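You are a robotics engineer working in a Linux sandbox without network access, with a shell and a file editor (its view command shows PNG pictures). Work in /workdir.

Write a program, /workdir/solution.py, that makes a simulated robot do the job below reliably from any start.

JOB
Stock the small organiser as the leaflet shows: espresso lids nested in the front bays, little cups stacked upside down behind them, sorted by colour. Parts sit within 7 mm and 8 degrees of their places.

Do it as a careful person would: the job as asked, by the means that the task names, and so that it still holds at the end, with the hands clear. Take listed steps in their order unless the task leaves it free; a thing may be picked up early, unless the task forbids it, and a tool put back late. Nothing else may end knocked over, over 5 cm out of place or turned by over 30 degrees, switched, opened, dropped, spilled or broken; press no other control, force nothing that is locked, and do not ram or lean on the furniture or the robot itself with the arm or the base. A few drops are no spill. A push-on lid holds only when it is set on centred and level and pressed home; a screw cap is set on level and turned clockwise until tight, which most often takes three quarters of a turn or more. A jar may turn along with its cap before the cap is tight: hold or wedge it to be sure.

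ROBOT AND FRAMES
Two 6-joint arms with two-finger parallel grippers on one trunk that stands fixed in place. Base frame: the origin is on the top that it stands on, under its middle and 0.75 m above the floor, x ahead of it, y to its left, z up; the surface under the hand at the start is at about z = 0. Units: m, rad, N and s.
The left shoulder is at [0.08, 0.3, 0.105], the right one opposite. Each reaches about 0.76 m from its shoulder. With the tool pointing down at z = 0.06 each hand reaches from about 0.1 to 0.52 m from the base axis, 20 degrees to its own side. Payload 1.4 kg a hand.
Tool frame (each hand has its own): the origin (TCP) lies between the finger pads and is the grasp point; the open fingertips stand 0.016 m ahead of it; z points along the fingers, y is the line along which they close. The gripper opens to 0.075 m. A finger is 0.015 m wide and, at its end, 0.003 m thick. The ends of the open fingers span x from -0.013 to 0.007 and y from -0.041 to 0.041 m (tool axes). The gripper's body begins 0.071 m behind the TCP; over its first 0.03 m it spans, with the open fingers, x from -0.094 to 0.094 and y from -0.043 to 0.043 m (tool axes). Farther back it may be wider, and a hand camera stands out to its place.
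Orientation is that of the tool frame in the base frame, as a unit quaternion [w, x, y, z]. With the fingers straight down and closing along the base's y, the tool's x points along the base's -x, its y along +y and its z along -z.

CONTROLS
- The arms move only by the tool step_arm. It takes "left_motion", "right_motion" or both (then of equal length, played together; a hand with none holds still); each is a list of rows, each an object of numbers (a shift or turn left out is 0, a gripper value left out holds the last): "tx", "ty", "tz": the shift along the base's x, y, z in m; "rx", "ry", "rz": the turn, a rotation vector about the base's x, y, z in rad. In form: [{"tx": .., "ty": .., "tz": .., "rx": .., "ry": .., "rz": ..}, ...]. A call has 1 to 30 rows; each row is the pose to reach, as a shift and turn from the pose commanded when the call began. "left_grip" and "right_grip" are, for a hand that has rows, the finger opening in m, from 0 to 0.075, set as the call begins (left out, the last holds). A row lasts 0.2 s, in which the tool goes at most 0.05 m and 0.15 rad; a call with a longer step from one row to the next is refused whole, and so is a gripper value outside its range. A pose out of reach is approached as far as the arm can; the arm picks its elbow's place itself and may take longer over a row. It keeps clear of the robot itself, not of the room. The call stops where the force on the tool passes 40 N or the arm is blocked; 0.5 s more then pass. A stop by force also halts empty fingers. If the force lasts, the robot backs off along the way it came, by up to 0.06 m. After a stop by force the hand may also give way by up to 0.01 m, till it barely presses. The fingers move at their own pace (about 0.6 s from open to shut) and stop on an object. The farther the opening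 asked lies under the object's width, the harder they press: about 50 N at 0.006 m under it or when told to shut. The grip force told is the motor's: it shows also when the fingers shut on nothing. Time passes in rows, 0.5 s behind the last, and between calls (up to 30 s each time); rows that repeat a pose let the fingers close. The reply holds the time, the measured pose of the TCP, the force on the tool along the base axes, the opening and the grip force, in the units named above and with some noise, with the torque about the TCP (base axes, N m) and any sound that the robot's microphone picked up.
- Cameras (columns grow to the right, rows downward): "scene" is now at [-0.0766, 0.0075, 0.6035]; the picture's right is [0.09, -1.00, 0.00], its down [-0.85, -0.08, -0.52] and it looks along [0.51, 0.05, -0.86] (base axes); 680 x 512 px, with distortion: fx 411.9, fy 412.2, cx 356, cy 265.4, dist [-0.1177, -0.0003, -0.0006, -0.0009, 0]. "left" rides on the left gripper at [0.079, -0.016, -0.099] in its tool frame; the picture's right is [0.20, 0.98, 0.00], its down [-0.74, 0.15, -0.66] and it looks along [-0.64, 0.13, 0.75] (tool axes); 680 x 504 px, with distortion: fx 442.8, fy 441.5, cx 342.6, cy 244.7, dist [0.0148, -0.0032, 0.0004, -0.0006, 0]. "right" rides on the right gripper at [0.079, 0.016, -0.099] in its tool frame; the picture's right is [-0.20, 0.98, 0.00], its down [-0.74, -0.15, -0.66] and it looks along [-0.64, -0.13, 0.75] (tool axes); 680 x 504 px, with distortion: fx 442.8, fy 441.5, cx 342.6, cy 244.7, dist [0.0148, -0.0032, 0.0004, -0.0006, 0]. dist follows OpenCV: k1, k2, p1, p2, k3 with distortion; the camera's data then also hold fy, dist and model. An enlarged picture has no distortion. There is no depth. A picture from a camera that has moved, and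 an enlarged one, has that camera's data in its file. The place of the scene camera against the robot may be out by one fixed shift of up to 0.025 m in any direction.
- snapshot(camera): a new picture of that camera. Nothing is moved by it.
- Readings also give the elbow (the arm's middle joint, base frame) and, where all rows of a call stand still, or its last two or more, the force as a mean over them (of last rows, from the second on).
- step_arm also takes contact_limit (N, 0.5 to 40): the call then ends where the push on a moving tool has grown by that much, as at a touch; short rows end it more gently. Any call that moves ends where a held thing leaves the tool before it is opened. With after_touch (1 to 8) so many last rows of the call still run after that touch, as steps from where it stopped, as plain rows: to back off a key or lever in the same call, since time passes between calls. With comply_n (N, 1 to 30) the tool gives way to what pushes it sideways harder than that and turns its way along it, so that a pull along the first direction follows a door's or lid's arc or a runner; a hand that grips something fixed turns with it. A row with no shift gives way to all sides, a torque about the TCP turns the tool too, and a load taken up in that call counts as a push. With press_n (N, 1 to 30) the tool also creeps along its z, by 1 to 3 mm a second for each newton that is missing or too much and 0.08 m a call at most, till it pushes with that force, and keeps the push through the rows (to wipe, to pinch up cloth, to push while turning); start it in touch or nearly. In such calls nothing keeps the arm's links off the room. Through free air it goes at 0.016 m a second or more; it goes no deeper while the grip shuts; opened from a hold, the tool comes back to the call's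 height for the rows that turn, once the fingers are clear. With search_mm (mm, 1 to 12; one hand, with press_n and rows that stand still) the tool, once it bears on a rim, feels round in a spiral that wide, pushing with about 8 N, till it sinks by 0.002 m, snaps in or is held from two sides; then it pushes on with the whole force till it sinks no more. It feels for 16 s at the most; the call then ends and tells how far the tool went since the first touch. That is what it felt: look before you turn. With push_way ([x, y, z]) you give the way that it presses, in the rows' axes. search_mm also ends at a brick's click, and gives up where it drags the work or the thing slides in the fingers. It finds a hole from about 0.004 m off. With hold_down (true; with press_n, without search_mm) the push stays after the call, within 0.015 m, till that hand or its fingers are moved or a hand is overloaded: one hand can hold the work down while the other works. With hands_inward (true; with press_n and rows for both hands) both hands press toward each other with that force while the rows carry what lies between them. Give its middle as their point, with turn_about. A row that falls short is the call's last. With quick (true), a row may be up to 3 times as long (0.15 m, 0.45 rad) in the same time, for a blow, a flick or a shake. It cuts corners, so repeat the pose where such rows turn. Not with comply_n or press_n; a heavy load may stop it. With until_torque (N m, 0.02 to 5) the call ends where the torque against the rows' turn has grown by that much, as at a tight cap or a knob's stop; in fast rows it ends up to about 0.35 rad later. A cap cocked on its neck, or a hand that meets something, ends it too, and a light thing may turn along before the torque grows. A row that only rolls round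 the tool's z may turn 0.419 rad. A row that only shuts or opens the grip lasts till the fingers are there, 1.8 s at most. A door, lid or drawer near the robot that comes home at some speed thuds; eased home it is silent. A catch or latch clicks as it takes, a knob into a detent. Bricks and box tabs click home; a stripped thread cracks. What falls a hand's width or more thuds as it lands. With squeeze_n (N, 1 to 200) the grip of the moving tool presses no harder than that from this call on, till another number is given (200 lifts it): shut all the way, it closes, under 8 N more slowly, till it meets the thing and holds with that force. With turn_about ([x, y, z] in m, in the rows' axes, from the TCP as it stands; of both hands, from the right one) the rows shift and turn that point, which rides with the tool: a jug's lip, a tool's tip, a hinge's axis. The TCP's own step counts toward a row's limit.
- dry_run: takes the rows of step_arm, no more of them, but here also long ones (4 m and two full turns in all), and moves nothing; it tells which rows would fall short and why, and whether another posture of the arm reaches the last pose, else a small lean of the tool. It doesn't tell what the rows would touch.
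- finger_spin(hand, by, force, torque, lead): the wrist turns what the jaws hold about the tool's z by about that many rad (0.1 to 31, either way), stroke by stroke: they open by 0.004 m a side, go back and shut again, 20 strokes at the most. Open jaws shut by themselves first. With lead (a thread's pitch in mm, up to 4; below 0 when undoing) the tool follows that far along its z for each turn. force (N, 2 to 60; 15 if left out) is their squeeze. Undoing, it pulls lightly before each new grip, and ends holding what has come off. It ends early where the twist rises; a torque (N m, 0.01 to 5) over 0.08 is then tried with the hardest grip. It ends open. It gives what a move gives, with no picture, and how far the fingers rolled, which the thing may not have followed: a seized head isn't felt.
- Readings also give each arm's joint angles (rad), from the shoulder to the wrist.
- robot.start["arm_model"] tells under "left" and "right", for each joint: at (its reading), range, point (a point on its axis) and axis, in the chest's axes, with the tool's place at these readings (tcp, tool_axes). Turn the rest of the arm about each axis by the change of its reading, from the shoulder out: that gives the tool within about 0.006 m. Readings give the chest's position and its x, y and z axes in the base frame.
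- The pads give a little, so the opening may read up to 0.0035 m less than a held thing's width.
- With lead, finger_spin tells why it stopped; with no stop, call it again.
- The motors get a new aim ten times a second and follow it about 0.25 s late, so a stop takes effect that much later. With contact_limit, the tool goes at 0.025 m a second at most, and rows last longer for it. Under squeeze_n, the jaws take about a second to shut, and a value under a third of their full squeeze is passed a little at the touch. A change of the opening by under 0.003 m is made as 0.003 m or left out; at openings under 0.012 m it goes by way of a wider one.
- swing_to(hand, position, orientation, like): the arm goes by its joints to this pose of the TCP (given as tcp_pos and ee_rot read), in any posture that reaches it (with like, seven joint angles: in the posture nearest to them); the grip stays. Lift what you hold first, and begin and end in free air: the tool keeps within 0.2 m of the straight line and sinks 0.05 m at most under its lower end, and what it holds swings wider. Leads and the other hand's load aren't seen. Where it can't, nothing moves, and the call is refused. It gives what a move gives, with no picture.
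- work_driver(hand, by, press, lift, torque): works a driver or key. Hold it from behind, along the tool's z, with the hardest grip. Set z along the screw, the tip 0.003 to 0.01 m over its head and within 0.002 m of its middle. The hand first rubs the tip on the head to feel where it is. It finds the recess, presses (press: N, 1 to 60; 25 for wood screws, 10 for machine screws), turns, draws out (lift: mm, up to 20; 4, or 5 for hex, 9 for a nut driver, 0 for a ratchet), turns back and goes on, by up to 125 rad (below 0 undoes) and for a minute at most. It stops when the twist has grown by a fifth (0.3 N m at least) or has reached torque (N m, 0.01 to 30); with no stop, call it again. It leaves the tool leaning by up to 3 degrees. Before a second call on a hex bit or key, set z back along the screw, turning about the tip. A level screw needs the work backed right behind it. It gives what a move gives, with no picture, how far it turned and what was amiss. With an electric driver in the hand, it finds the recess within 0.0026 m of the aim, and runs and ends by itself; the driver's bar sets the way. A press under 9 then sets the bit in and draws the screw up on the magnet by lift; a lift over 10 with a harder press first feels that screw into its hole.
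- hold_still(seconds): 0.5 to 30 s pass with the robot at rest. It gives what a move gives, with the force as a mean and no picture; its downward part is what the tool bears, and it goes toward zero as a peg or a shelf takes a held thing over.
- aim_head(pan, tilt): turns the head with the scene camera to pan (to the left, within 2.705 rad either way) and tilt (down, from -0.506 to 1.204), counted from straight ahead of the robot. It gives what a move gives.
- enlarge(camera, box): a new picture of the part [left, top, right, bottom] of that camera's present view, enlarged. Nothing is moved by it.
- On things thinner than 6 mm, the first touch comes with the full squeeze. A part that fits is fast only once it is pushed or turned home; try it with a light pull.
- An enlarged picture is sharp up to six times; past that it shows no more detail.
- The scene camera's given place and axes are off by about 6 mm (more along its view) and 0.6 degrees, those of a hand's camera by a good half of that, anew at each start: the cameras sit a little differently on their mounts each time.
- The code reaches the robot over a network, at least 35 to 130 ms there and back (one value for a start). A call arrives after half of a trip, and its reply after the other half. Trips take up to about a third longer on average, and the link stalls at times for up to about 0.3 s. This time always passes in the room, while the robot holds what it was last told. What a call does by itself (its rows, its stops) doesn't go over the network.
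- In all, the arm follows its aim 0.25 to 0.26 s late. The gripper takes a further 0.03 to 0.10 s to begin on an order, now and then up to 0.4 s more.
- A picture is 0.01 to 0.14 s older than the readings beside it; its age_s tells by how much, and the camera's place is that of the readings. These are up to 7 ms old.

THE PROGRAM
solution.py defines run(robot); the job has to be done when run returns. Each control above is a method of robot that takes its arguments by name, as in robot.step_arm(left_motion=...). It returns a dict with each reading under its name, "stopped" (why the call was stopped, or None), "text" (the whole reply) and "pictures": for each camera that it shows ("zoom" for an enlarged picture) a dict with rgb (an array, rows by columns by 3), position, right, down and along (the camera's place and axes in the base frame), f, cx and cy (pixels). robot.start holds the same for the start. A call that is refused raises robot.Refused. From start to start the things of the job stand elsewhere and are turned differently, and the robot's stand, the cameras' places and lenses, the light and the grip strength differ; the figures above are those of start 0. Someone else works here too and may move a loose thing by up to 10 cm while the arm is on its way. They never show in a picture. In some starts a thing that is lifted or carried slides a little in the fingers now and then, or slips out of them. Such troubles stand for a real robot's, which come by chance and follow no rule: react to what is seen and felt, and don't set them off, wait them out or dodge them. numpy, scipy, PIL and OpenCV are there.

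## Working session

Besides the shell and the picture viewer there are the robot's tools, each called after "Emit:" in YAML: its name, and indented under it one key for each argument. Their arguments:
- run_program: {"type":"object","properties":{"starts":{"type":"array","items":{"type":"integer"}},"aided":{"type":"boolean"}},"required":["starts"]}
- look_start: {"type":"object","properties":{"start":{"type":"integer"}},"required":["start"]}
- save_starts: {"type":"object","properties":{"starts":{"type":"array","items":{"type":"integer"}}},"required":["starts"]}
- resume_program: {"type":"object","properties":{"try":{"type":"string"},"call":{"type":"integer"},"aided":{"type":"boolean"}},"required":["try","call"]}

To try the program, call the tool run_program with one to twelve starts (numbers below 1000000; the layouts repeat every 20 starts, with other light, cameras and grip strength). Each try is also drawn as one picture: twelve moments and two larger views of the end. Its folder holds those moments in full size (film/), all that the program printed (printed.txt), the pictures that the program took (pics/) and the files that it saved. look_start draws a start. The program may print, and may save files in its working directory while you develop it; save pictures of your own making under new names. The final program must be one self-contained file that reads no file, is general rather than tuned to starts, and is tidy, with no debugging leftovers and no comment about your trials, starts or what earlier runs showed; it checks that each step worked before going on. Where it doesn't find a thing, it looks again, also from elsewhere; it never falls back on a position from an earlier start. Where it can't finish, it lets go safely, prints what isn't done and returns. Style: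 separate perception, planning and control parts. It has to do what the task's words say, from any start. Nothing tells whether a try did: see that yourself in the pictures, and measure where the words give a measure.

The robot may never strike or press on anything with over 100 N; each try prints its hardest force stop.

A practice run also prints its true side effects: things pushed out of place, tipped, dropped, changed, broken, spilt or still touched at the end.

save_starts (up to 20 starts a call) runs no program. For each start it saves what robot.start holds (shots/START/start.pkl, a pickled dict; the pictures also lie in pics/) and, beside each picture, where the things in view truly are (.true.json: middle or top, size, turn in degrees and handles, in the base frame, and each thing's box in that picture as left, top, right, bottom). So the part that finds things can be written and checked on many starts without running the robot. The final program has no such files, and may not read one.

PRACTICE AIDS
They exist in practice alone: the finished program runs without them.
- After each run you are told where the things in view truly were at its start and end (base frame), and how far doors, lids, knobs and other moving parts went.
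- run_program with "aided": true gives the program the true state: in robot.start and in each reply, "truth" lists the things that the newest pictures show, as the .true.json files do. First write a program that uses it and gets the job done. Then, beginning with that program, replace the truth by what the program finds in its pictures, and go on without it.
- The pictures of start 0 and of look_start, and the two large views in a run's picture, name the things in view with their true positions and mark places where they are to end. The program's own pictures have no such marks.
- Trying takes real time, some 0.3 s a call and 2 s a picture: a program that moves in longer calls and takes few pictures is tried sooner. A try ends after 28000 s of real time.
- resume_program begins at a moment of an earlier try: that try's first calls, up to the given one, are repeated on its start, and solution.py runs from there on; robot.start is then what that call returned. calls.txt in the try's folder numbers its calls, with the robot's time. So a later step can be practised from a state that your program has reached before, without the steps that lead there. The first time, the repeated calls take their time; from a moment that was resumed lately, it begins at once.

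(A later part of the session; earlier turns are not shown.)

```bash
cd /workdir; cat /tmp/x_drop.py; for s in 62 64 66 69; do echo == $s; grep '!!' runs/025_start$s/dev.txt | cut -c1-140; done
```

```text
_rng=None; _travel=Job.travel; _drops=[0]
def _tr(self,arm,goal):
    global _rng
    if _rng is None: _rng=np.random.default_rng(int(abs(self.robot.start['left_tcp_pos'][0])*1e4)+7)
    if self.held and not self.held.part.fallen and self.held.target is not None and self.held.target.bay and _drops[0]<4 and _rng.random()<0.33:
        _drops[0]+=1
        lead=[arm.pose] if self.away is arm else arm.model.way(arm.pose,arm.model.gate,12)
        self.away=arm; path=[*lead,*self.route(arm,lead[-1],goal)]
        k=int(_rng.integers(len(lead)+1,len(path)+1)); arm.follow(path[:k]); g=HANDLING[self.held.part.shape].closing[-1]
        print('INJECT drop',self.held.part.colour,self.held.part.shape.name,'at',(arm.pose@self.in_hand)[:3,3]/MM,'in org',apply(inverse(self.table.organiser),(arm.pose@self.in_hand)[:3,3])/MM)
        for o in (g+0.012,g):
            self.robot.step_arm(**{arm.name+'_motion':[{'tx':0.0}]*2,arm.name+'_grip':min(o,0.075)})
        arm.state=self.robot.step_arm(**{arm.name+'_motion':[{'tx':0.0}]})
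        raise Trouble('injected drop')
    _travel(self,arm,goal)
Job.travel=_tr
== 62
43 t71 !! INJECT drop white cup at [ 396.5 -172.4  100. ] in org [  67.8 -106.8  100. ]
46 t74 !! Trying again, because injected drop.
47 t74 !! Drawing back again, because the white cup is not in the hand.
228 t379 !! INJECT drop brown cup at [228.7 -43.7  78.5] in org [-101.4   20.1   78.5]
231 t382 !! Trying again, because injected drop.
232 t382 !! Drawing back again, because the brown cup is not in the hand.
410 t670 !! INJECT drop black lid at [ 303.5 -246.6   94.5] in org [ -24.3 -182.    94.5]
413 t673 !! Trying again, because injected drop.
414 t673 !! Drawing back again, because the black lid is not in the hand.
617 t999 !! INJECT drop white lid at [245.6  -9.8  70.5] in org [-84.9  54.2  70.5]
620 t1002 !! Trying again, because injected drop.
621 t1002 !! Drawing back again, because the white lid is not in the hand.
== 64
48 t84 !! INJECT drop white cup at [ 374.6 -142.3   97.1] in org [ 11.7 -52.8  97.1]
51 t87 !! Trying again, because injected drop.
52 t87 !! Drawing back again, because the white cup is not in the hand.
107 t247 !! INJECT drop white cup at [317.7 -14.6  81.5] in org [-48.8  73.4  81.5]
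110 t250 !! Trying again, because injected drop.
111 t250 !! Drawing back again, because the white cup is not in the hand.
217 t454 !! Trying again, because the white cup has slid in the fingers.
242 t498 !! Trying again, because the white cup is not in the hand.
361 t699 !! Trying again, because the white cup is not in the hand.
493 t1032 !! Trying again, because none of the white cups can be found or reached.
523 t1146 !! Trying again, because none of the white cups can be found or reached.
552 t1262 !! Trying again, because none of the white cups can be found or reached.
582 t1372 !! Trying again, because none of the white cups can be found or reached.
611 t1499 !! Trying again, because none of the white cups can be found or reached.
640 t1630 !! Trying again, because none of the white cups can be found or reached.
670 t1744 !! Trying again, because none of the white cups can be found or reached.
670 t1744 !! Not done: 1 of the white cups not in place.
670 t1744 !! Not done: 2 of the brown cups not in place.
670 t1744 !! Not done: 4 of the black lids not in place.
670 t1744 !! Not done: 3 of the white lids not in place.
== 66
45 t79 !! INJECT drop white cup at [ 348.3 -192.6  100.3] in org [  84.5 -125.4  100.3]
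48 t82 !! Trying again, because injected drop.
49 t82 !! Drawing back again, because the white cup is not in the hand.
122 t278 !! Trying again, because the white cup at (0.129, 0.015) is turned otherwise than it seemed.
207 t404 !! The white cup at (0.297, -0.018) does not sit well.
245 t456 !! The white cup at (0.298, -0.018) does not sit well.
259 t475 !! Trying again, because the white cup has slid in the fingers.
282 t508 !! The white cup at (0.297, -0.017) does not sit well.
295 t527 !! Trying again, because the white cup has slid in the fingers.
407 t700 !! INJECT drop black lid at [178.   38.2  77.4] in org [-83.6 106.9  77.4]
410 t703 !! Trying again, because injected drop.
411 t703 !! Drawing back again, because the black lid is not in the hand.
528 t918 !! INJECT drop black lid at [224.8 -55.1 124.9] in org [-37.7  13.2 124.9]
531 t922 !! Trying again, because injected drop.
532 t922 !! Drawing back again, because the black lid is not in the hand.
540 t973 !! Trying again, because the black lid at (0.225, -0.004) is not there.
565 t1039 !! The white cup at (0.295, -0.024) does not sit well.
568 t1054 !! Trying again, because the black lid is not in the hand.
595 t1083 !! The white cup at (0.295, -0.024) does not sit well.
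671 t1282 !! The white cup at (0.295, -0.023) does not sit well.
674 t1396 !! Trying again, because the black lid at (0.429, -0.181) is not there.
687 t1500 !! Trying again, because the black lid at (0.443, -0.179) is not there.
700 t1620 !! Trying again, because the black lid at (0.429, -0.184) is not there.
713 t1721 !! Trying again, because the black lid at (0.443, -0.177) is not there.
726 t1819 !! Trying again, because the black lid at (0.429, -0.181) is not there.
739 t1920 !! Trying again, because the black lid at (0.429, -0.181) is not there.
752 t2018 !! Trying again, because the black lid at (0.429, -0.177) is not there.
754 t2026 !! Not done: 3 of the black lids not in place.
754 t2026 !! Not done: 3 of the white lids not in place.
== 69
293 t504 !! INJECT drop black lid at [242.3 -53.3  72.2] in org [-87.4  12.5  72.2]
296 t507 !! Trying again, because injected drop.
297 t507 !! Drawing back again, because the black lid is not in the hand.
457 t791 !! INJECT drop black lid at [234.  -77.7  71.9] in org [-96.  -11.8  71.9]
460 t794 !! Trying again, because injected drop.
461 t794 !! Drawing back again, because the black lid is not in the hand.
479 t837 !! Trying again, because the black lid is not in the hand.
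751 t1358 !! INJECT drop white lid at [267.   -9.5  94. ] in org [-62.3  56.1  94. ]
754 t1361 !! Trying again, because injected drop.
755 t1361 !! Drawing back again, because the white lid is not in the hand.
782 t1415 !! The white lid at (0.289, -0.011) does not sit well.
```

```bash
cd /workdir && cat build.sh && ls src runs | head -80 && cat /tmp/x_drop.py && wc -l src/*
```

```text
#!/bin/bash
# dev build (default) or final build
cd /workdir
if [ "$1" = final ]; then cat src/*.py | grep -v '#DEV$' | sed -e :a -e '/^\n*$/{$d;N;ba' -e '}' > solution.py; else cat src/*.py rec.py $2 > solution.py; fi
python -m py_compile solution.py && wc -l solution.py
runs:
002_start11
003_start11
004_start11
005_start11
006_start11
007_start11
008_start1
008_start12
008_start13
008_start2
008_start23
008_start29
008_start4
008_start6
009_start1
010_start0
010_start1
010_start13
010_start9
011_start0
011_start21
011_start29
011_start33
012_start21
013_start21
014_start0
014_start21
014_start29
014_start33
015_start0
016_start21
017_start42
017_start43
017_start44
017_start45
017_start46
017_start47
017_start48
017_start50
017_start51
017_start52
018_start63
018_start65
018_start67
018_start68
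019_start49
019_start53
019_start54
019_start55
019_start56
019_start57
019_start58
019_start59
019_start60
019_start61
020_start1
021_start1
022_start49
023_start49
024_start42
024_start44
025_start62
025_start64
025_start66
025_start69
026_start70
026_start71
026_start72
026_start73
026_start74
026_start75
026_start76
026_start77
026_start78
026_start79
027_start80
027_start81
027_start82
027_start83
_rng=None; _travel=Job.travel; _drops=[0]
def _tr(self,arm,goal):
    global _rng
    if _rng is None: _rng=np.random.default_rng(int(abs(self.robot.start['left_tcp_pos'][0])*1e4)+7)
    if self.held and not self.held.part.fallen and self.held.target is not None and self.held.target.bay and _drops[0]<4 and _rng.random()<0.33:
        _drops[0]+=1
        lead=[arm.pose] if self.away is arm else arm.model.way(arm.pose,arm.model.gate,12)
        self.away=arm; path=[*lead,*self.route(arm,lead[-1],goal)]
        k=int(_rng.integers(len(lead)+1,len(path)+1)); arm.follow(path[:k]); g=HANDLING[self.held.part.shape].closing[-1]
        print('INJECT drop',self.held.part.colour,self.held.part.shape.name,'at',(arm.pose@self.in_hand)[:3,3]/MM,'in org',apply(inverse(self.table.organiser),(arm.pose@self.in_hand)[:3,3])/MM)
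        for o in (g+0.012,g):
            self.robot.step_arm(**{arm.name+'_motion':[{'tx':0.0}]*2,arm.name+'_grip':min(o,0.075)})
        arm.state=self.robot.step_arm(**{arm.name+'_motion':[{'tx':0.0}]})
        raise Trouble('injected drop')
    _travel(self,arm,goal)
Job.travel=_tr
    91 src/a_base.py
   270 src/b_shapes.py
   190 src/c_edges.py
   113 src/d_parts.py
   457 src/e_survey.py
   142 src/f_arm_model.py
   366 src/g_planner.py
   199 src/h_control.py
   311 src/i_job.py
  2139 total
```

```bash
cd /workdir && export OMP_NUM_THREADS=1 && ./build.sh dev /tmp/x_drop.py && cat src/a_base.py src/h_control.py
```

```text
2205 solution.py
"""Stocks the small organiser with espresso cups and lids as its leaflet shows.

Perception fits the outlines of known shapes to the edges in the pictures.
Planning chooses the hand, the grasp and the way for each part.
Control moves the arms, and the job at the end of the file ties the three together.
"""
import itertools
from dataclasses import dataclass

import cv2
import numpy as np
from scipy import ndimage
from scipy.spatial.transform import Rotation

MM = 0.001
DEG = np.pi / 180
UP = np.array([0.0, 0.0, 1.0])
HANDS = ("left", "right")


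# =============================================================================
# Poses (4 x 4 matrices)
# =============================================================================

def make_pose(position=(0, 0, 0), rotation=None):
    pose = np.eye(4)
    pose[:3, 3] = position
    if rotation is not None:
        pose[:3, :3] = rotation
    return pose


def turn(vector):
    return cv2.Rodrigues(np.asarray(vector, float))[0]


def turn_vector(rotation):
    return Rotation.from_matrix(rotation).as_rotvec()


def upright(position, yaw=0.0):
    return make_pose(position, turn(yaw * UP))


def inverse(pose):
    return make_pose(-pose[:3, :3].T @ pose[:3, 3], pose[:3, :3].T)


def apply(pose, points):
    """Points carried by a pose; with a stack of poses, one result for each."""
    points = np.asarray(points, float)
    if pose.ndim == 3 and points.ndim == 2:
        return points @ pose[:, :3, :3].transpose(0, 2, 1) + pose[:, None, :3, 3]
    return points @ np.swapaxes(pose[..., :3, :3], -1, -2) + pose[..., :3, 3]


def moved(pose, step):
    """The pose shifted by step[:3] and turned about its own origin by step[3:]."""
    return make_pose(pose[:3, 3] + step[:3], turn(step[3:]) @ pose[:3, :3])


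def shifted(pose, shift):
    return make_pose(pose[:3, 3] + shift, pose[:3, :3])


def spun(pose, angle):
    """The pose turned about its own z."""
    return pose @ upright((0, 0, 0), angle)


def difference(goal, pose):
    """The step that moves pose to goal."""
    return np.r_[goal[:3, 3] - pose[:3, 3], turn_vector(goal[:3, :3] @ pose[:3, :3].T)]


def yaw_of(pose):
    return np.arctan2(pose[1, 0] - pose[0, 1], pose[0, 0] + pose[1, 1])


def angle_between(a, b):
    return np.arctan2(np.linalg.norm(np.cross(a, b)), np.dot(a, b))


def wrap(angle, period=2 * np.pi):
    return (angle + period / 2) % period - period / 2


def ring(radius, height, angles):
    return np.c_[radius * np.cos(angles), radius * np.sin(angles), np.full(len(angles), height)]


# =============================================================================
# Control: one arm with its gripper and camera
# =============================================================================

ROW_KEYS = ("tx", "ty", "tz", "rx", "ry", "rz")


class Trouble(Exception):
    """A step did not work out; the table has to be looked at afresh."""


class Arm:
    def __init__(self, robot, name):
        self.robot, self.name, self.state = robot, name, robot.start
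        self.model = ArmModel(robot.start["arm_model"][name], robot.start["chest position"])
        self.mount = inverse(self.reading) @ View(robot.start["pictures"][name]).pose
        self.mount_measured = False
        self.measure_mount(robot.start["pictures"][name])

    @property
    def reading(self):
        w, x, y, z = self.state[f"{self.name}_ee_rot"]
        return make_pose(self.state[f"{self.name}_tcp_pos"], Rotation.from_quat([x, y, z, w]).as_matrix())

    @property
    def joints(self):
        return np.array(self.state[f"{self.name}_joint angles"])[self.model.used]

    @property
    def pose(self):
        """Where the tool is believed to be truly."""
        return self.model.true_pose(self.reading, self.joints)

    @property
    def gap(self):
        return self.state[f"{self.name}_finger_gap"]

    @property
    def grip_force(self):
        return self.state[f"{self.name}_grip_force"]

    def step(self, steps, grip=None, **options):
        """Plays rows of shifts and turns from the pose last commanded; tells whether they all ran."""
        options[f"{self.name}_motion"] = [dict(zip(ROW_KEYS, map(float, step))) for step in steps]
        if grip is not None:
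            options[f"{self.name}_grip"] = float(grip)
        try:
            self.state = self.robot.step_arm(**options)
        except self.robot.Refused as refusal:
            raise Trouble(f"the {self.name} arm refused a move: {refusal}")
        stop = self.state["stopped"]
        if stop or "out of reach" in self.state["text"]: log('STOP', stop=stop, arm=self)  #DEV
        # A part that gives in the grip may be told as gone while the fingers still bear on it.
        if stop and not ("left the tool" in stop and (self.grip_force > 0.35 or not np.any(steps))):
            raise Trouble(f"the {self.name} arm stopped: {stop}")
        return not stop and "out of reach" not in self.state["text"]

    def feel(self):
        """Takes new readings, with the arm at rest."""
        self.step([np.zeros(6)])

    def grip(self, opening):
        if not self.step([np.zeros(6)], opening):
            self.feel()

    def follow(self, goals, pace=0.03, grip=None):
        """Moves through these true poses, pace metres a row. A goal that is just out of reach is passed by."""
        goals = list(self.model.solve(np.array(goals))[0])
        for _ in range(4):
            if self._play(goals, pace, grip):
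                return
            apart = [np.linalg.norm(difference(goal, self.reading) * (1, 1, 1, 0.1, 0.1, 0.1)) for goal in goals]
            goals = goals[min(int(np.argmin(apart)) + 1, len(goals) - 1):]
            if apart[-1] < 6 * MM:
                return
        raise Trouble(f"the {self.name} arm does not get to where it should")

    def _play(self, readings, pace, grip):
        corners = [self.reading, *readings]
        steps = np.array([difference(b, a) for a, b in zip(corners, corners[1:])])
        lengths = np.maximum(np.linalg.norm(steps[:, :3], axis=1) / pace, np.linalg.norm(steps[:, 3:], axis=1) / 0.14)
        marks = np.r_[0, np.cumsum(lengths + 1e-9)]
        places = np.interp(np.linspace(0, marks[-1], int(marks[-1]) + 2), marks, np.arange(len(marks)))
        legs = np.minimum(places.astype(int), len(steps) - 1)
        rows = [moved(corners[leg], (place - leg) * steps[leg]) for leg, place in zip(legs, places)]
        return all(self.step([difference(row, rows[first]) for row in rows[first + 1:first + 21]], grip)
                   for first in range(0, len(rows) - 1, 20))

    def near(self, goal, within):
        step = difference(goal, self.pose)
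        return np.linalg.norm(step[:3]) < within and np.linalg.norm(step[3:]) < 0.6 * DEG * within / MM

    def settle(self, goal, within=2 * MM):
        """Works off what the soft joints leave of the way to goal."""
        for _ in range(2):
            if self.near(goal, within):
                return
            self.follow([goal])
        if not self.near(goal, within + 6 * MM):
            raise Trouble(f"the {self.name} arm does not get to where it should")

    def descend(self, goal):
        """Goes down to goal ever more slowly, so that each leg works off the lag of the one before."""
        for above, pace in ((40 * MM, 0.015), (20 * MM, 0.012), (8 * MM, 0.008), (0.0, 0.004)):
            stage = shifted(goal, above * UP)
            if self.pose[2, 3] > stage[2, 3] + 0.35 * above:
                self.follow([stage], pace)
                log('down', err=difference(goal, self.pose), arm=self)  #DEV
                lacking = stage[:3, 3] - self.pose[:3, 3]
                if np.linalg.norm(np.minimum(lacking, (np.inf, np.inf, 0))) > 8 * MM:
                    raise Trouble(f"something is in the {self.name} hand's way")
        if self.pose[2, 3] > goal[2, 3] + 2 * MM:
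            self.follow([goal])
            log('down+', err=difference(goal, self.pose), arm=self)  #DEV

    def drag(self, shift):
        """Bears down lightly with what is held, and draws the tool along the table by most of this shift."""
        goal, shares = self.reading[:3, 3] + shift, np.clip(np.linspace(-0.4, 1, 15), 0, 1)
        for _ in range(4):
            rest = (goal - self.reading[:3, 3]) * (1, 1, 0)
            if rest @ shift <= 0.25 * shift @ shift:
                return
            self.step(np.outer(shares, np.r_[rest, 0, 0, 0]), press_n=4, push_way=[0, 0, -1])
            log('drag', arm=self, rest=(goal - self.reading[:3, 3]) / MM, F=self.state[self.name + '_force'])  #DEV

    def view(self):
        """A picture of the hand's camera from where it is now, with the fingers masked."""
        picture = self.robot.snapshot(camera=self.name)["pictures"][self.name]
        if not self.mount_measured:
            self.measure_mount(picture)
        view = View(picture, self.pose @ self.mount)
        for hull in FingersShape(self.gap).hulls():
            view.cover(apply(self.pose, hull))
        return view

    def measure_mount(self, picture):
        """Measures the camera's true place on the gripper from how it sees the fingers, if it can make them out."""
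        fit = search_outline(View(picture, self.mount), FingersShape(self.gap), np.eye(4),
                             belief(6 * MM, 0.3 * DEG), 20 * MM, 16 * MM, tries=8)
        log('mount', fit=fit, err=difference(fit.pose, np.eye(4)))  #DEV
        if fit.support > 0.55:
            self.mount, self.mount_measured = inverse(fit.pose) @ self.mount, True

    def locate(self, view, shape, pose, lately=None):
        """Finds a thing that stands near pose, and learns from that where the tool is.

        Returns the thing's pose as the tool now has it, or None; lately is what the look just before returned.
        The view's pose is brought up to date.
        """
        tool, carry = self.pose, np.eye(6)
        carry[:3, 3:] = np.cross(np.eye(3), pose[:3, 3] - tool[:3, 3]).T
        if lately is None:
            doubt = carry @ self.model.doubt(self.joints) @ carry.T
            reach = min(5 * MM + 2.5 * np.sqrt(np.diag(doubt)[:3].max()), 0.06)
            turns = np.outer((0, -4, 4) if shape is ORGANISER else 0, UP) * DEG
            spread = 2 * doubt + belief(reach / 2, 0.0, yaw=3 * DEG, height=0.0)
            fit = search_outline(view, shape, pose, spread, reach, min(reach / 2, 0.016), turns)
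        else:
            fit = search_outline(view, shape, lately, belief(3 * MM, 0.7 * DEG), 4 * MM, tries=2)
        log('locate', fit=fit, err=difference(fit.pose, pose if lately is None else lately), again=lately is not None)  #DEV
        if lately is not None and (fit.seen < 0.1 or fit.seen < 0.2 and 0.33 < fit.support < 0.45):
            return lately
        if fit.support < (0.45 if shape is ORGANISER else 0.37) or fit.seen < 0.1:
            self.model.forget(0.05)
            return None
        in_tool = inverse(tool) @ fit.pose
        noise = belief(2 * MM, 0.1 * DEG, yaw=0.5 * DEG if shape is ORGANISER else 1.0, height=0.5 * MM)
        back = np.linalg.inv(carry)
        self.model.learn(self.joints, back @ difference(pose, fit.pose), back @ (4 * fit.spread + noise) @ back.T)
        view.pose = self.pose @ self.mount
        return self.pose @ in_tool

    def squeezed(self, part, in_hand):
        """How the grip puts the part out of shape, as a pose that isn't rigid."""
        closing, squeeze = in_hand[1, :3], min(self.gap / HANDLING[part.shape].width, 1.0)
        return make_pose(rotation=np.eye(3) + (squeeze - 1) * np.outer(closing, closing))

    def held_turn(self, view, part, in_hand):
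        """How far the held part's mark lies from where in_hand has it, or None if it isn't seen near there."""
        if part.fallen:
            return None
        angle = mark_turn(view, part.shape, self.pose @ in_hand @ self.squeezed(part, in_hand), part.colour)
        return angle if angle is not None and abs(angle) < 40 * DEG else None

    def see_held(self, view, part, in_hand):
        """The part's pose in the tool, looked for near in_hand; None if it can't be made out."""
        shape = SqueezedShape(part.shape, self.squeezed(part, in_hand)[:3, :3])
        expected = self.pose @ in_hand
        fits = fits_near(view, shape, expected, belief(4 * MM, 3 * DEG), 8 * MM)
        poses = [inverse(self.pose) @ fit.pose for fit in fits]
        turns = [self.held_turn(view, part, pose) for pose in poses]
        # An outline may also lie well on other edges of the part, but then its mark is not found.
        scores = [fit.support + 0.2 * (angle is not None) - np.linalg.norm((pose - in_hand)[:3, 3]) / 0.1
                  for fit, pose, angle in zip(fits, poses, turns)]
        best = int(np.argmax(scores))
        log('held' if scores[best] > 0.5 else 'held?', fit=fits[best], err=difference(self.pose @ spun(poses[best], turns[best] or 0.0), expected), arm=self, mark=turns[best])  #DEV
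        return spun(poses[best], turns[best] or 0.0) if scores[best] > 0.5 else None
```

```bash
cd /workdir && cat src/i_job.py
```

```text
# =============================================================================
# The job
# =============================================================================

class Job:
    """Moves one part at a time, and looks over the table with both arms at rest before each move."""
    PATIENCE = 7      # steps in a row that may fail
    MOST_STEPS = 70
    DEMANDS = (0.8, 0.9, 1.0, 1.0, 1.0, np.inf)    # on a part in its bay, by how often it has been found wanting

    def __init__(self, robot):
        self.robot, self.table = robot, Table()
        self.surveyor = Surveyor(robot, self.table)
        self.arms = {hand: Arm(robot, hand) for hand in HANDS}
        self.planner = None
        self.uncalibrated = list(self.arms.values())
        self.away = None       # the arm that isn't at rest
        self.way_out = None    # the height to which it must rise before it may go sideways
        self.held = None       # the move whose part is in the hand
        self.in_hand = None    # that part's pose in the tool
        self.aim = None        # the hand and the tool pose that are being tried
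        self.failures = []     # those that did not work
        self.faults = dict.fromkeys(LEAFLET, 0)

    def run(self):
        for arm in self.arms.values():
            self.withdraw(arm)
        failed = 0
        for _ in range(self.MOST_STEPS):
            try:
                self.survey()
                if not self.next_step():
                    break
                failed = 0
            except Trouble as trouble:
                print(f"Trying again, because {trouble}.")
                self.failures += [self.aim] if self.aim else []
                failed += 1
            self.aim = None
            self.go_to_rest()
            if failed >= self.PATIENCE:
                break
        self.free_hand()
        self.report()

    def next_step(self):
        """Returns whether there was anything left to do."""
        bay = next((bay for bay in LEAFLET if self.table.lacking(bay)), None)
        if bay is None:
            return False
        if self.uncalibrated:
            self.calibrate(self.uncalibrated[0])
            return True
        move = self.planner.next_move(bay, self.held)
        if move is None:
            raise Trouble(f"none of the {bay} can be found or reached")
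        log('MOVE', move=move)  #DEV
        if self.held is None:
            self.pick(move)
            if move.part.fallen or self.table.bay_at(move.part.place):
                return True    # what it lay on has to be looked at first
        if move.target.bay is None:
            self.set_down(move)
        else:
            self.stock(move)
        return True

    def free_hand(self):
        """Sets down whatever is still held."""
        for _ in range(3):
            move = self.held and self.planner.setting_down(self.held)
            if move is None:
                return
            try:
                self.set_down(move)
            except Trouble as trouble:
                print(f"Setting down again, because {trouble}.")
                self.failures.append(self.aim)
            self.go_to_rest()

    def report(self):
        for bay in LEAFLET:
            placed = sum(part.deviation(self.table.organiser @ bay.seat(level)) < 1
                         for level, part in enumerate(self.table.stocked[bay]))
            if placed < bay.count:
                print(f"Not done: {bay.count - placed} of the {bay} not in place.")

    def survey(self):
        self.table.carried = [self.held.part] if self.held else []
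        if not self.surveyor.survey():
            raise Trouble("the organiser is not to be seen")
        for bay in LEAFLET:
            for part in bay.own(self.table.loose_in(bay)):
                self.judge(bay, part)
        self.planner = Planner(self.table, {hand: arm.model for hand, arm in self.arms.items()}, self.failures)
        log('survey', table=self.table)  #DEV

    def judge(self, bay, part):
        """Counts a part that lies in its bay as stocked if it sits well. Otherwise it will be taken up again."""
        log('judge', dev=round(part.deviation(self.table.next_seat(bay)), 2))  #DEV
        if part.deviation(self.table.next_seat(bay)) < self.DEMANDS[self.faults[bay]]:
            self.table.loose.remove(part)
            self.table.stocked[bay].append(part)
            self.faults[bay] = 0
        else:
            print(f"The {part} does not sit well.")
            self.faults[bay] += 1

    # ---- Getting about

    @staticmethod
    def withdraw(arm):
        """Takes an arm from where it starts out of the scene camera's sight."""
        model = arm.model
        arm.follow([*model.way(arm.pose, model.gate, 8), *model.way(model.gate, model.parking, 12)], grip=OPEN)

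    def route(self, arm, start, end):
        points = gripper_points(arm.gap)
        if self.held:
            points = np.vstack([points, apply(self.in_hand, self.held.part.shape.hull())])
        return self.planner.route(arm.name, start, end, points)

    def travel(self, arm, goal):
        lead = [arm.pose] if self.away is arm else arm.model.way(arm.pose, arm.model.gate, 12)
        self.away = arm
        arm.follow([*lead, *self.route(arm, lead[-1], goal)])
        arm.settle(goal, 10 * MM)

    def rise(self, arm):
        if self.way_out is not None:
            arm.follow([shifted(arm.pose, (self.way_out - arm.pose[2, 3]) * UP)], pace=0.01)
            self.way_out = None

    def go_to_rest(self):
        for _ in range(3):
            arm = self.away
            if arm is None:
                return
            try:
                self.rise(arm)
                if self.held:
                    self.check_hold(arm)
                gate = arm.model.gate
                arm.follow([*self.route(arm, arm.pose, gate), *arm.model.way(gate, arm.model.parking, 12)],
                           grip=None if self.held else OPEN)
                self.away = None
            except Trouble as trouble:
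                print(f"Drawing back again, because {trouble}.")

    # ---- Looking with a hand's camera

    def calibrate(self, arm):
        """Learns how far the arm's readings are out, by looking at the organiser from two sides."""
        organiser, side = self.table.organiser, arm.model.side
        arm.model.forget()
        for (x, y, z), yaw, lean in (((-0.10, 0.07, 0.125), -20, 15), ((-0.06, 0.12, 0.135), -75, 20)):
            self.travel(arm, organiser @ tool_pose((x, side * y, z), side * yaw * DEG, lean * DEG))
            self.sight_organiser(arm, arm.view())
        self.go_to_rest()
        self.survey()
        if np.linalg.norm(difference(self.table.organiser, organiser) * (1, 1, 1, 0.1, 0.1, 0.1)) > 4 * MM:
            raise Trouble("the organiser has been moved")
        self.uncalibrated.remove(arm)

    def sight_organiser(self, arm, view, lately=None):
        for part in self.table.in_bays():
            if part.shape is CUP:
                view.cover(apply(part.pose, CUP.hull()), 8)
        found = arm.locate(view, ORGANISER, self.table.organiser, lately)
        if found is None:
            raise Trouble("the organiser is not where it was")
        return upright(found[:3, 3], yaw_of(found))

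    def sight_fallen(self, arm, part, lately=None):
        view, spread = arm.view(), belief(6 * MM, 4 * DEG)
        starts = [shifted(part.pose, s * part.doubt) for s in (-1, 0, 1)] if lately is None else [lately]
        scored = [(fit.merit - np.linalg.norm((fit.pose - start)[:3, 3]) / 0.1, fit)
                  for start in starts for fit in fits_near(view, part.shape, start, spread, 14 * MM)]
        fit = max(scored, key=lambda item: item[0])[1]
        log('sight', fit=fit, err=difference(fit.pose, part.pose if lately is None else lately))  #DEV
        if fit.support > 0.45 and fit.seen > 0.2:
            return shifted(part.pose, waist_of(part.shape, fit.pose) - waist_of(part.shape, part.pose))
        if lately is None:
            raise Trouble(f"the {part} is not there")
        return lately

    def sight_part(self, arm, part, lately=None):
        if part.fallen:
            return self.sight_fallen(arm, part, lately)
        view = arm.view()
        for hull in self.table.hulls_before(part, view.eye):
            view.cover(hull, 6)
        shape = part.shape if self.table.bay_at(part.place) is None else CrownShape(part.shape)
        found = arm.locate(view, shape, part.pose, lately)
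        if found is None:
            raise Trouble(f"the {part} is not there")
        angle = mark_turn(view, part.shape, found, part.colour)
        log('mark', mark=angle)  #DEV
        if angle is not None:
            part.pose = spun(part.pose, yaw_of(inverse(part.pose) @ found) + angle)
            if abs(angle) > 12 * DEG:
                raise Trouble(f"the {part} is turned otherwise than it seemed")
        return make_pose(found[:3, 3], part.pose[:3, :3])

    def check_hold(self, arm):
        """Makes sure that the part is in the hand and notes how it sits; returns the view past it."""
        part = self.held.part
        for _ in range(2):    # the fingers open for a part that is given up, so that takes a second opinion
            view = arm.view()
            seen = arm.see_held(view, part, self.in_hand)
            if arm.grip_force > HANDLING[part.shape].felt[seen is None]:
                break
            arm.feel()
        else:
            self.held = None
            raise Trouble(f"the {part.colour} {part.shape.name} is not in the hand")
        if seen is not None:
            self.in_hand = seen
        if np.linalg.norm(turn_vector((self.in_hand @ self.held.grasp)[:3, :3])) > 9 * DEG:
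            self.held.grasp, self.aim = inverse(self.in_hand), None
            raise Trouble(f"the {part.colour} {part.shape.name} has slid in the fingers")
        view.cover(apply(arm.pose @ self.in_hand, part.shape.hull()))
        return view

    def has_turned(self, arm):
        """Whether the held part is seen to have turned in the fingers since it was last checked."""
        angle = arm.held_turn(arm.view(), self.held.part, self.in_hand)
        log('turned', mark=angle, arm=arm)  #DEV
        return angle is not None and abs(angle) > 4.5 * DEG

    # ---- Handling a part

    def come_over(self, arm, site, tool, grip=None):
        """From where the camera looked at the site, to just over this tool pose in it."""
        hover = shifted(tool, site.hover * UP)
        if site.bay is None:
            arm.follow([hover], grip=grip)
        else:
            arm.follow([shifted(tool, site.clear * UP), hover], 0.015, grip)
        arm.settle(hover)
        self.way_out = hover[2, 3]

    def pick(self, move):
        arm, part, site = self.arms[move.hand], move.part, self.planner.site_of(move.part)
        self.aim = move.hand, part.pose @ move.grasp
        self.travel(arm, site.look_from(part.pose @ move.grasp))
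        pose = self.sight_part(arm, part)
        self.come_over(arm, site, pose @ move.grasp, site.opening(part.shape))
        pose = self.sight_part(arm, part, pose)
        on_stack = not part.fallen and site.bay is not None and len(self.table.stocked[site.bay]) > 0
        arm.descend(shifted(pose @ move.grasp, on_stack * 1.5 * MM * UP))
        if part.shape is LID and not on_stack and not part.fallen:
            arm.step([(0, 0, -2 * MM, 0, 0, 0)])
        for opening in HANDLING[part.shape].closing:
            arm.grip(opening)
        log('grip', err=difference(pose @ move.grasp, arm.pose), arm=arm)  #DEV
        (self.table.fallen if part.fallen else self.table.loose).remove(part)
        self.held, self.in_hand = move, inverse(arm.pose) @ pose
        self.rise(arm)
        self.check_hold(arm)

    def tool_for(self, pose):
        return pose @ inverse(self.in_hand)

    def let_go(self, arm, site):
        part = self.held.part
        arm.grip(site.opening(part.shape))
        log('open', arm=arm)  #DEV
        self.held = None
        if not part.fallen:    # one that had fallen is found anew, with its colour and its mark
            self.table.loose.append(Part(part.shape, part.colour, site.pose))
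        self.rise(arm)

    def way_down(self, move):
        """The tool pose with the held part just over the table, and the shift that then rolls the part upright."""
        if move.part.fallen:
            return rolling(move.part.shape, self.in_hand, move.target.pose, move.grasp)
        return shifted(self.tool_for(move.target.pose), 1.5 * MM * UP), np.zeros(3)

    def set_down(self, move):
        arm, site = self.arms[move.hand], move.target
        self.aim = move.hand, site.pose @ move.grasp
        self.travel(arm, shifted(self.way_down(move)[0], site.hover * UP))
        self.check_hold(arm)
        self.way_out = arm.pose[2, 3]
        tool, shift = self.way_down(move)
        arm.descend(tool)
        arm.drag(shift)
        self.let_go(arm, site)

    def stock(self, move):
        arm, site, bay = self.arms[move.hand], move.target, move.target.bay
        drop = HANDLING[bay.shape].drop if self.table.stocked[bay] else 2.5 * MM
        seat = inverse(self.table.organiser) @ site.pose
        self.aim = move.hand, site.pose @ move.grasp
        self.travel(arm, site.look_from(self.tool_for(site.pose)))
        organiser = self.sight_organiser(arm, self.check_hold(arm))
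        for _ in range(3):
            self.rise(arm)
            self.come_over(arm, site, self.tool_for(organiser @ seat))
            organiser = self.sight_organiser(arm, self.check_hold(arm), organiser)
            tool = self.tool_for(organiser @ seat)
            arm.descend(shifted(tool, drop * UP))
            if not self.has_turned(arm):
                break
        self.let_go(arm, site)
        arm.follow([shifted(tool, site.clear * UP)], grip=OPEN)


def run(robot):
    Job(robot).run()
```

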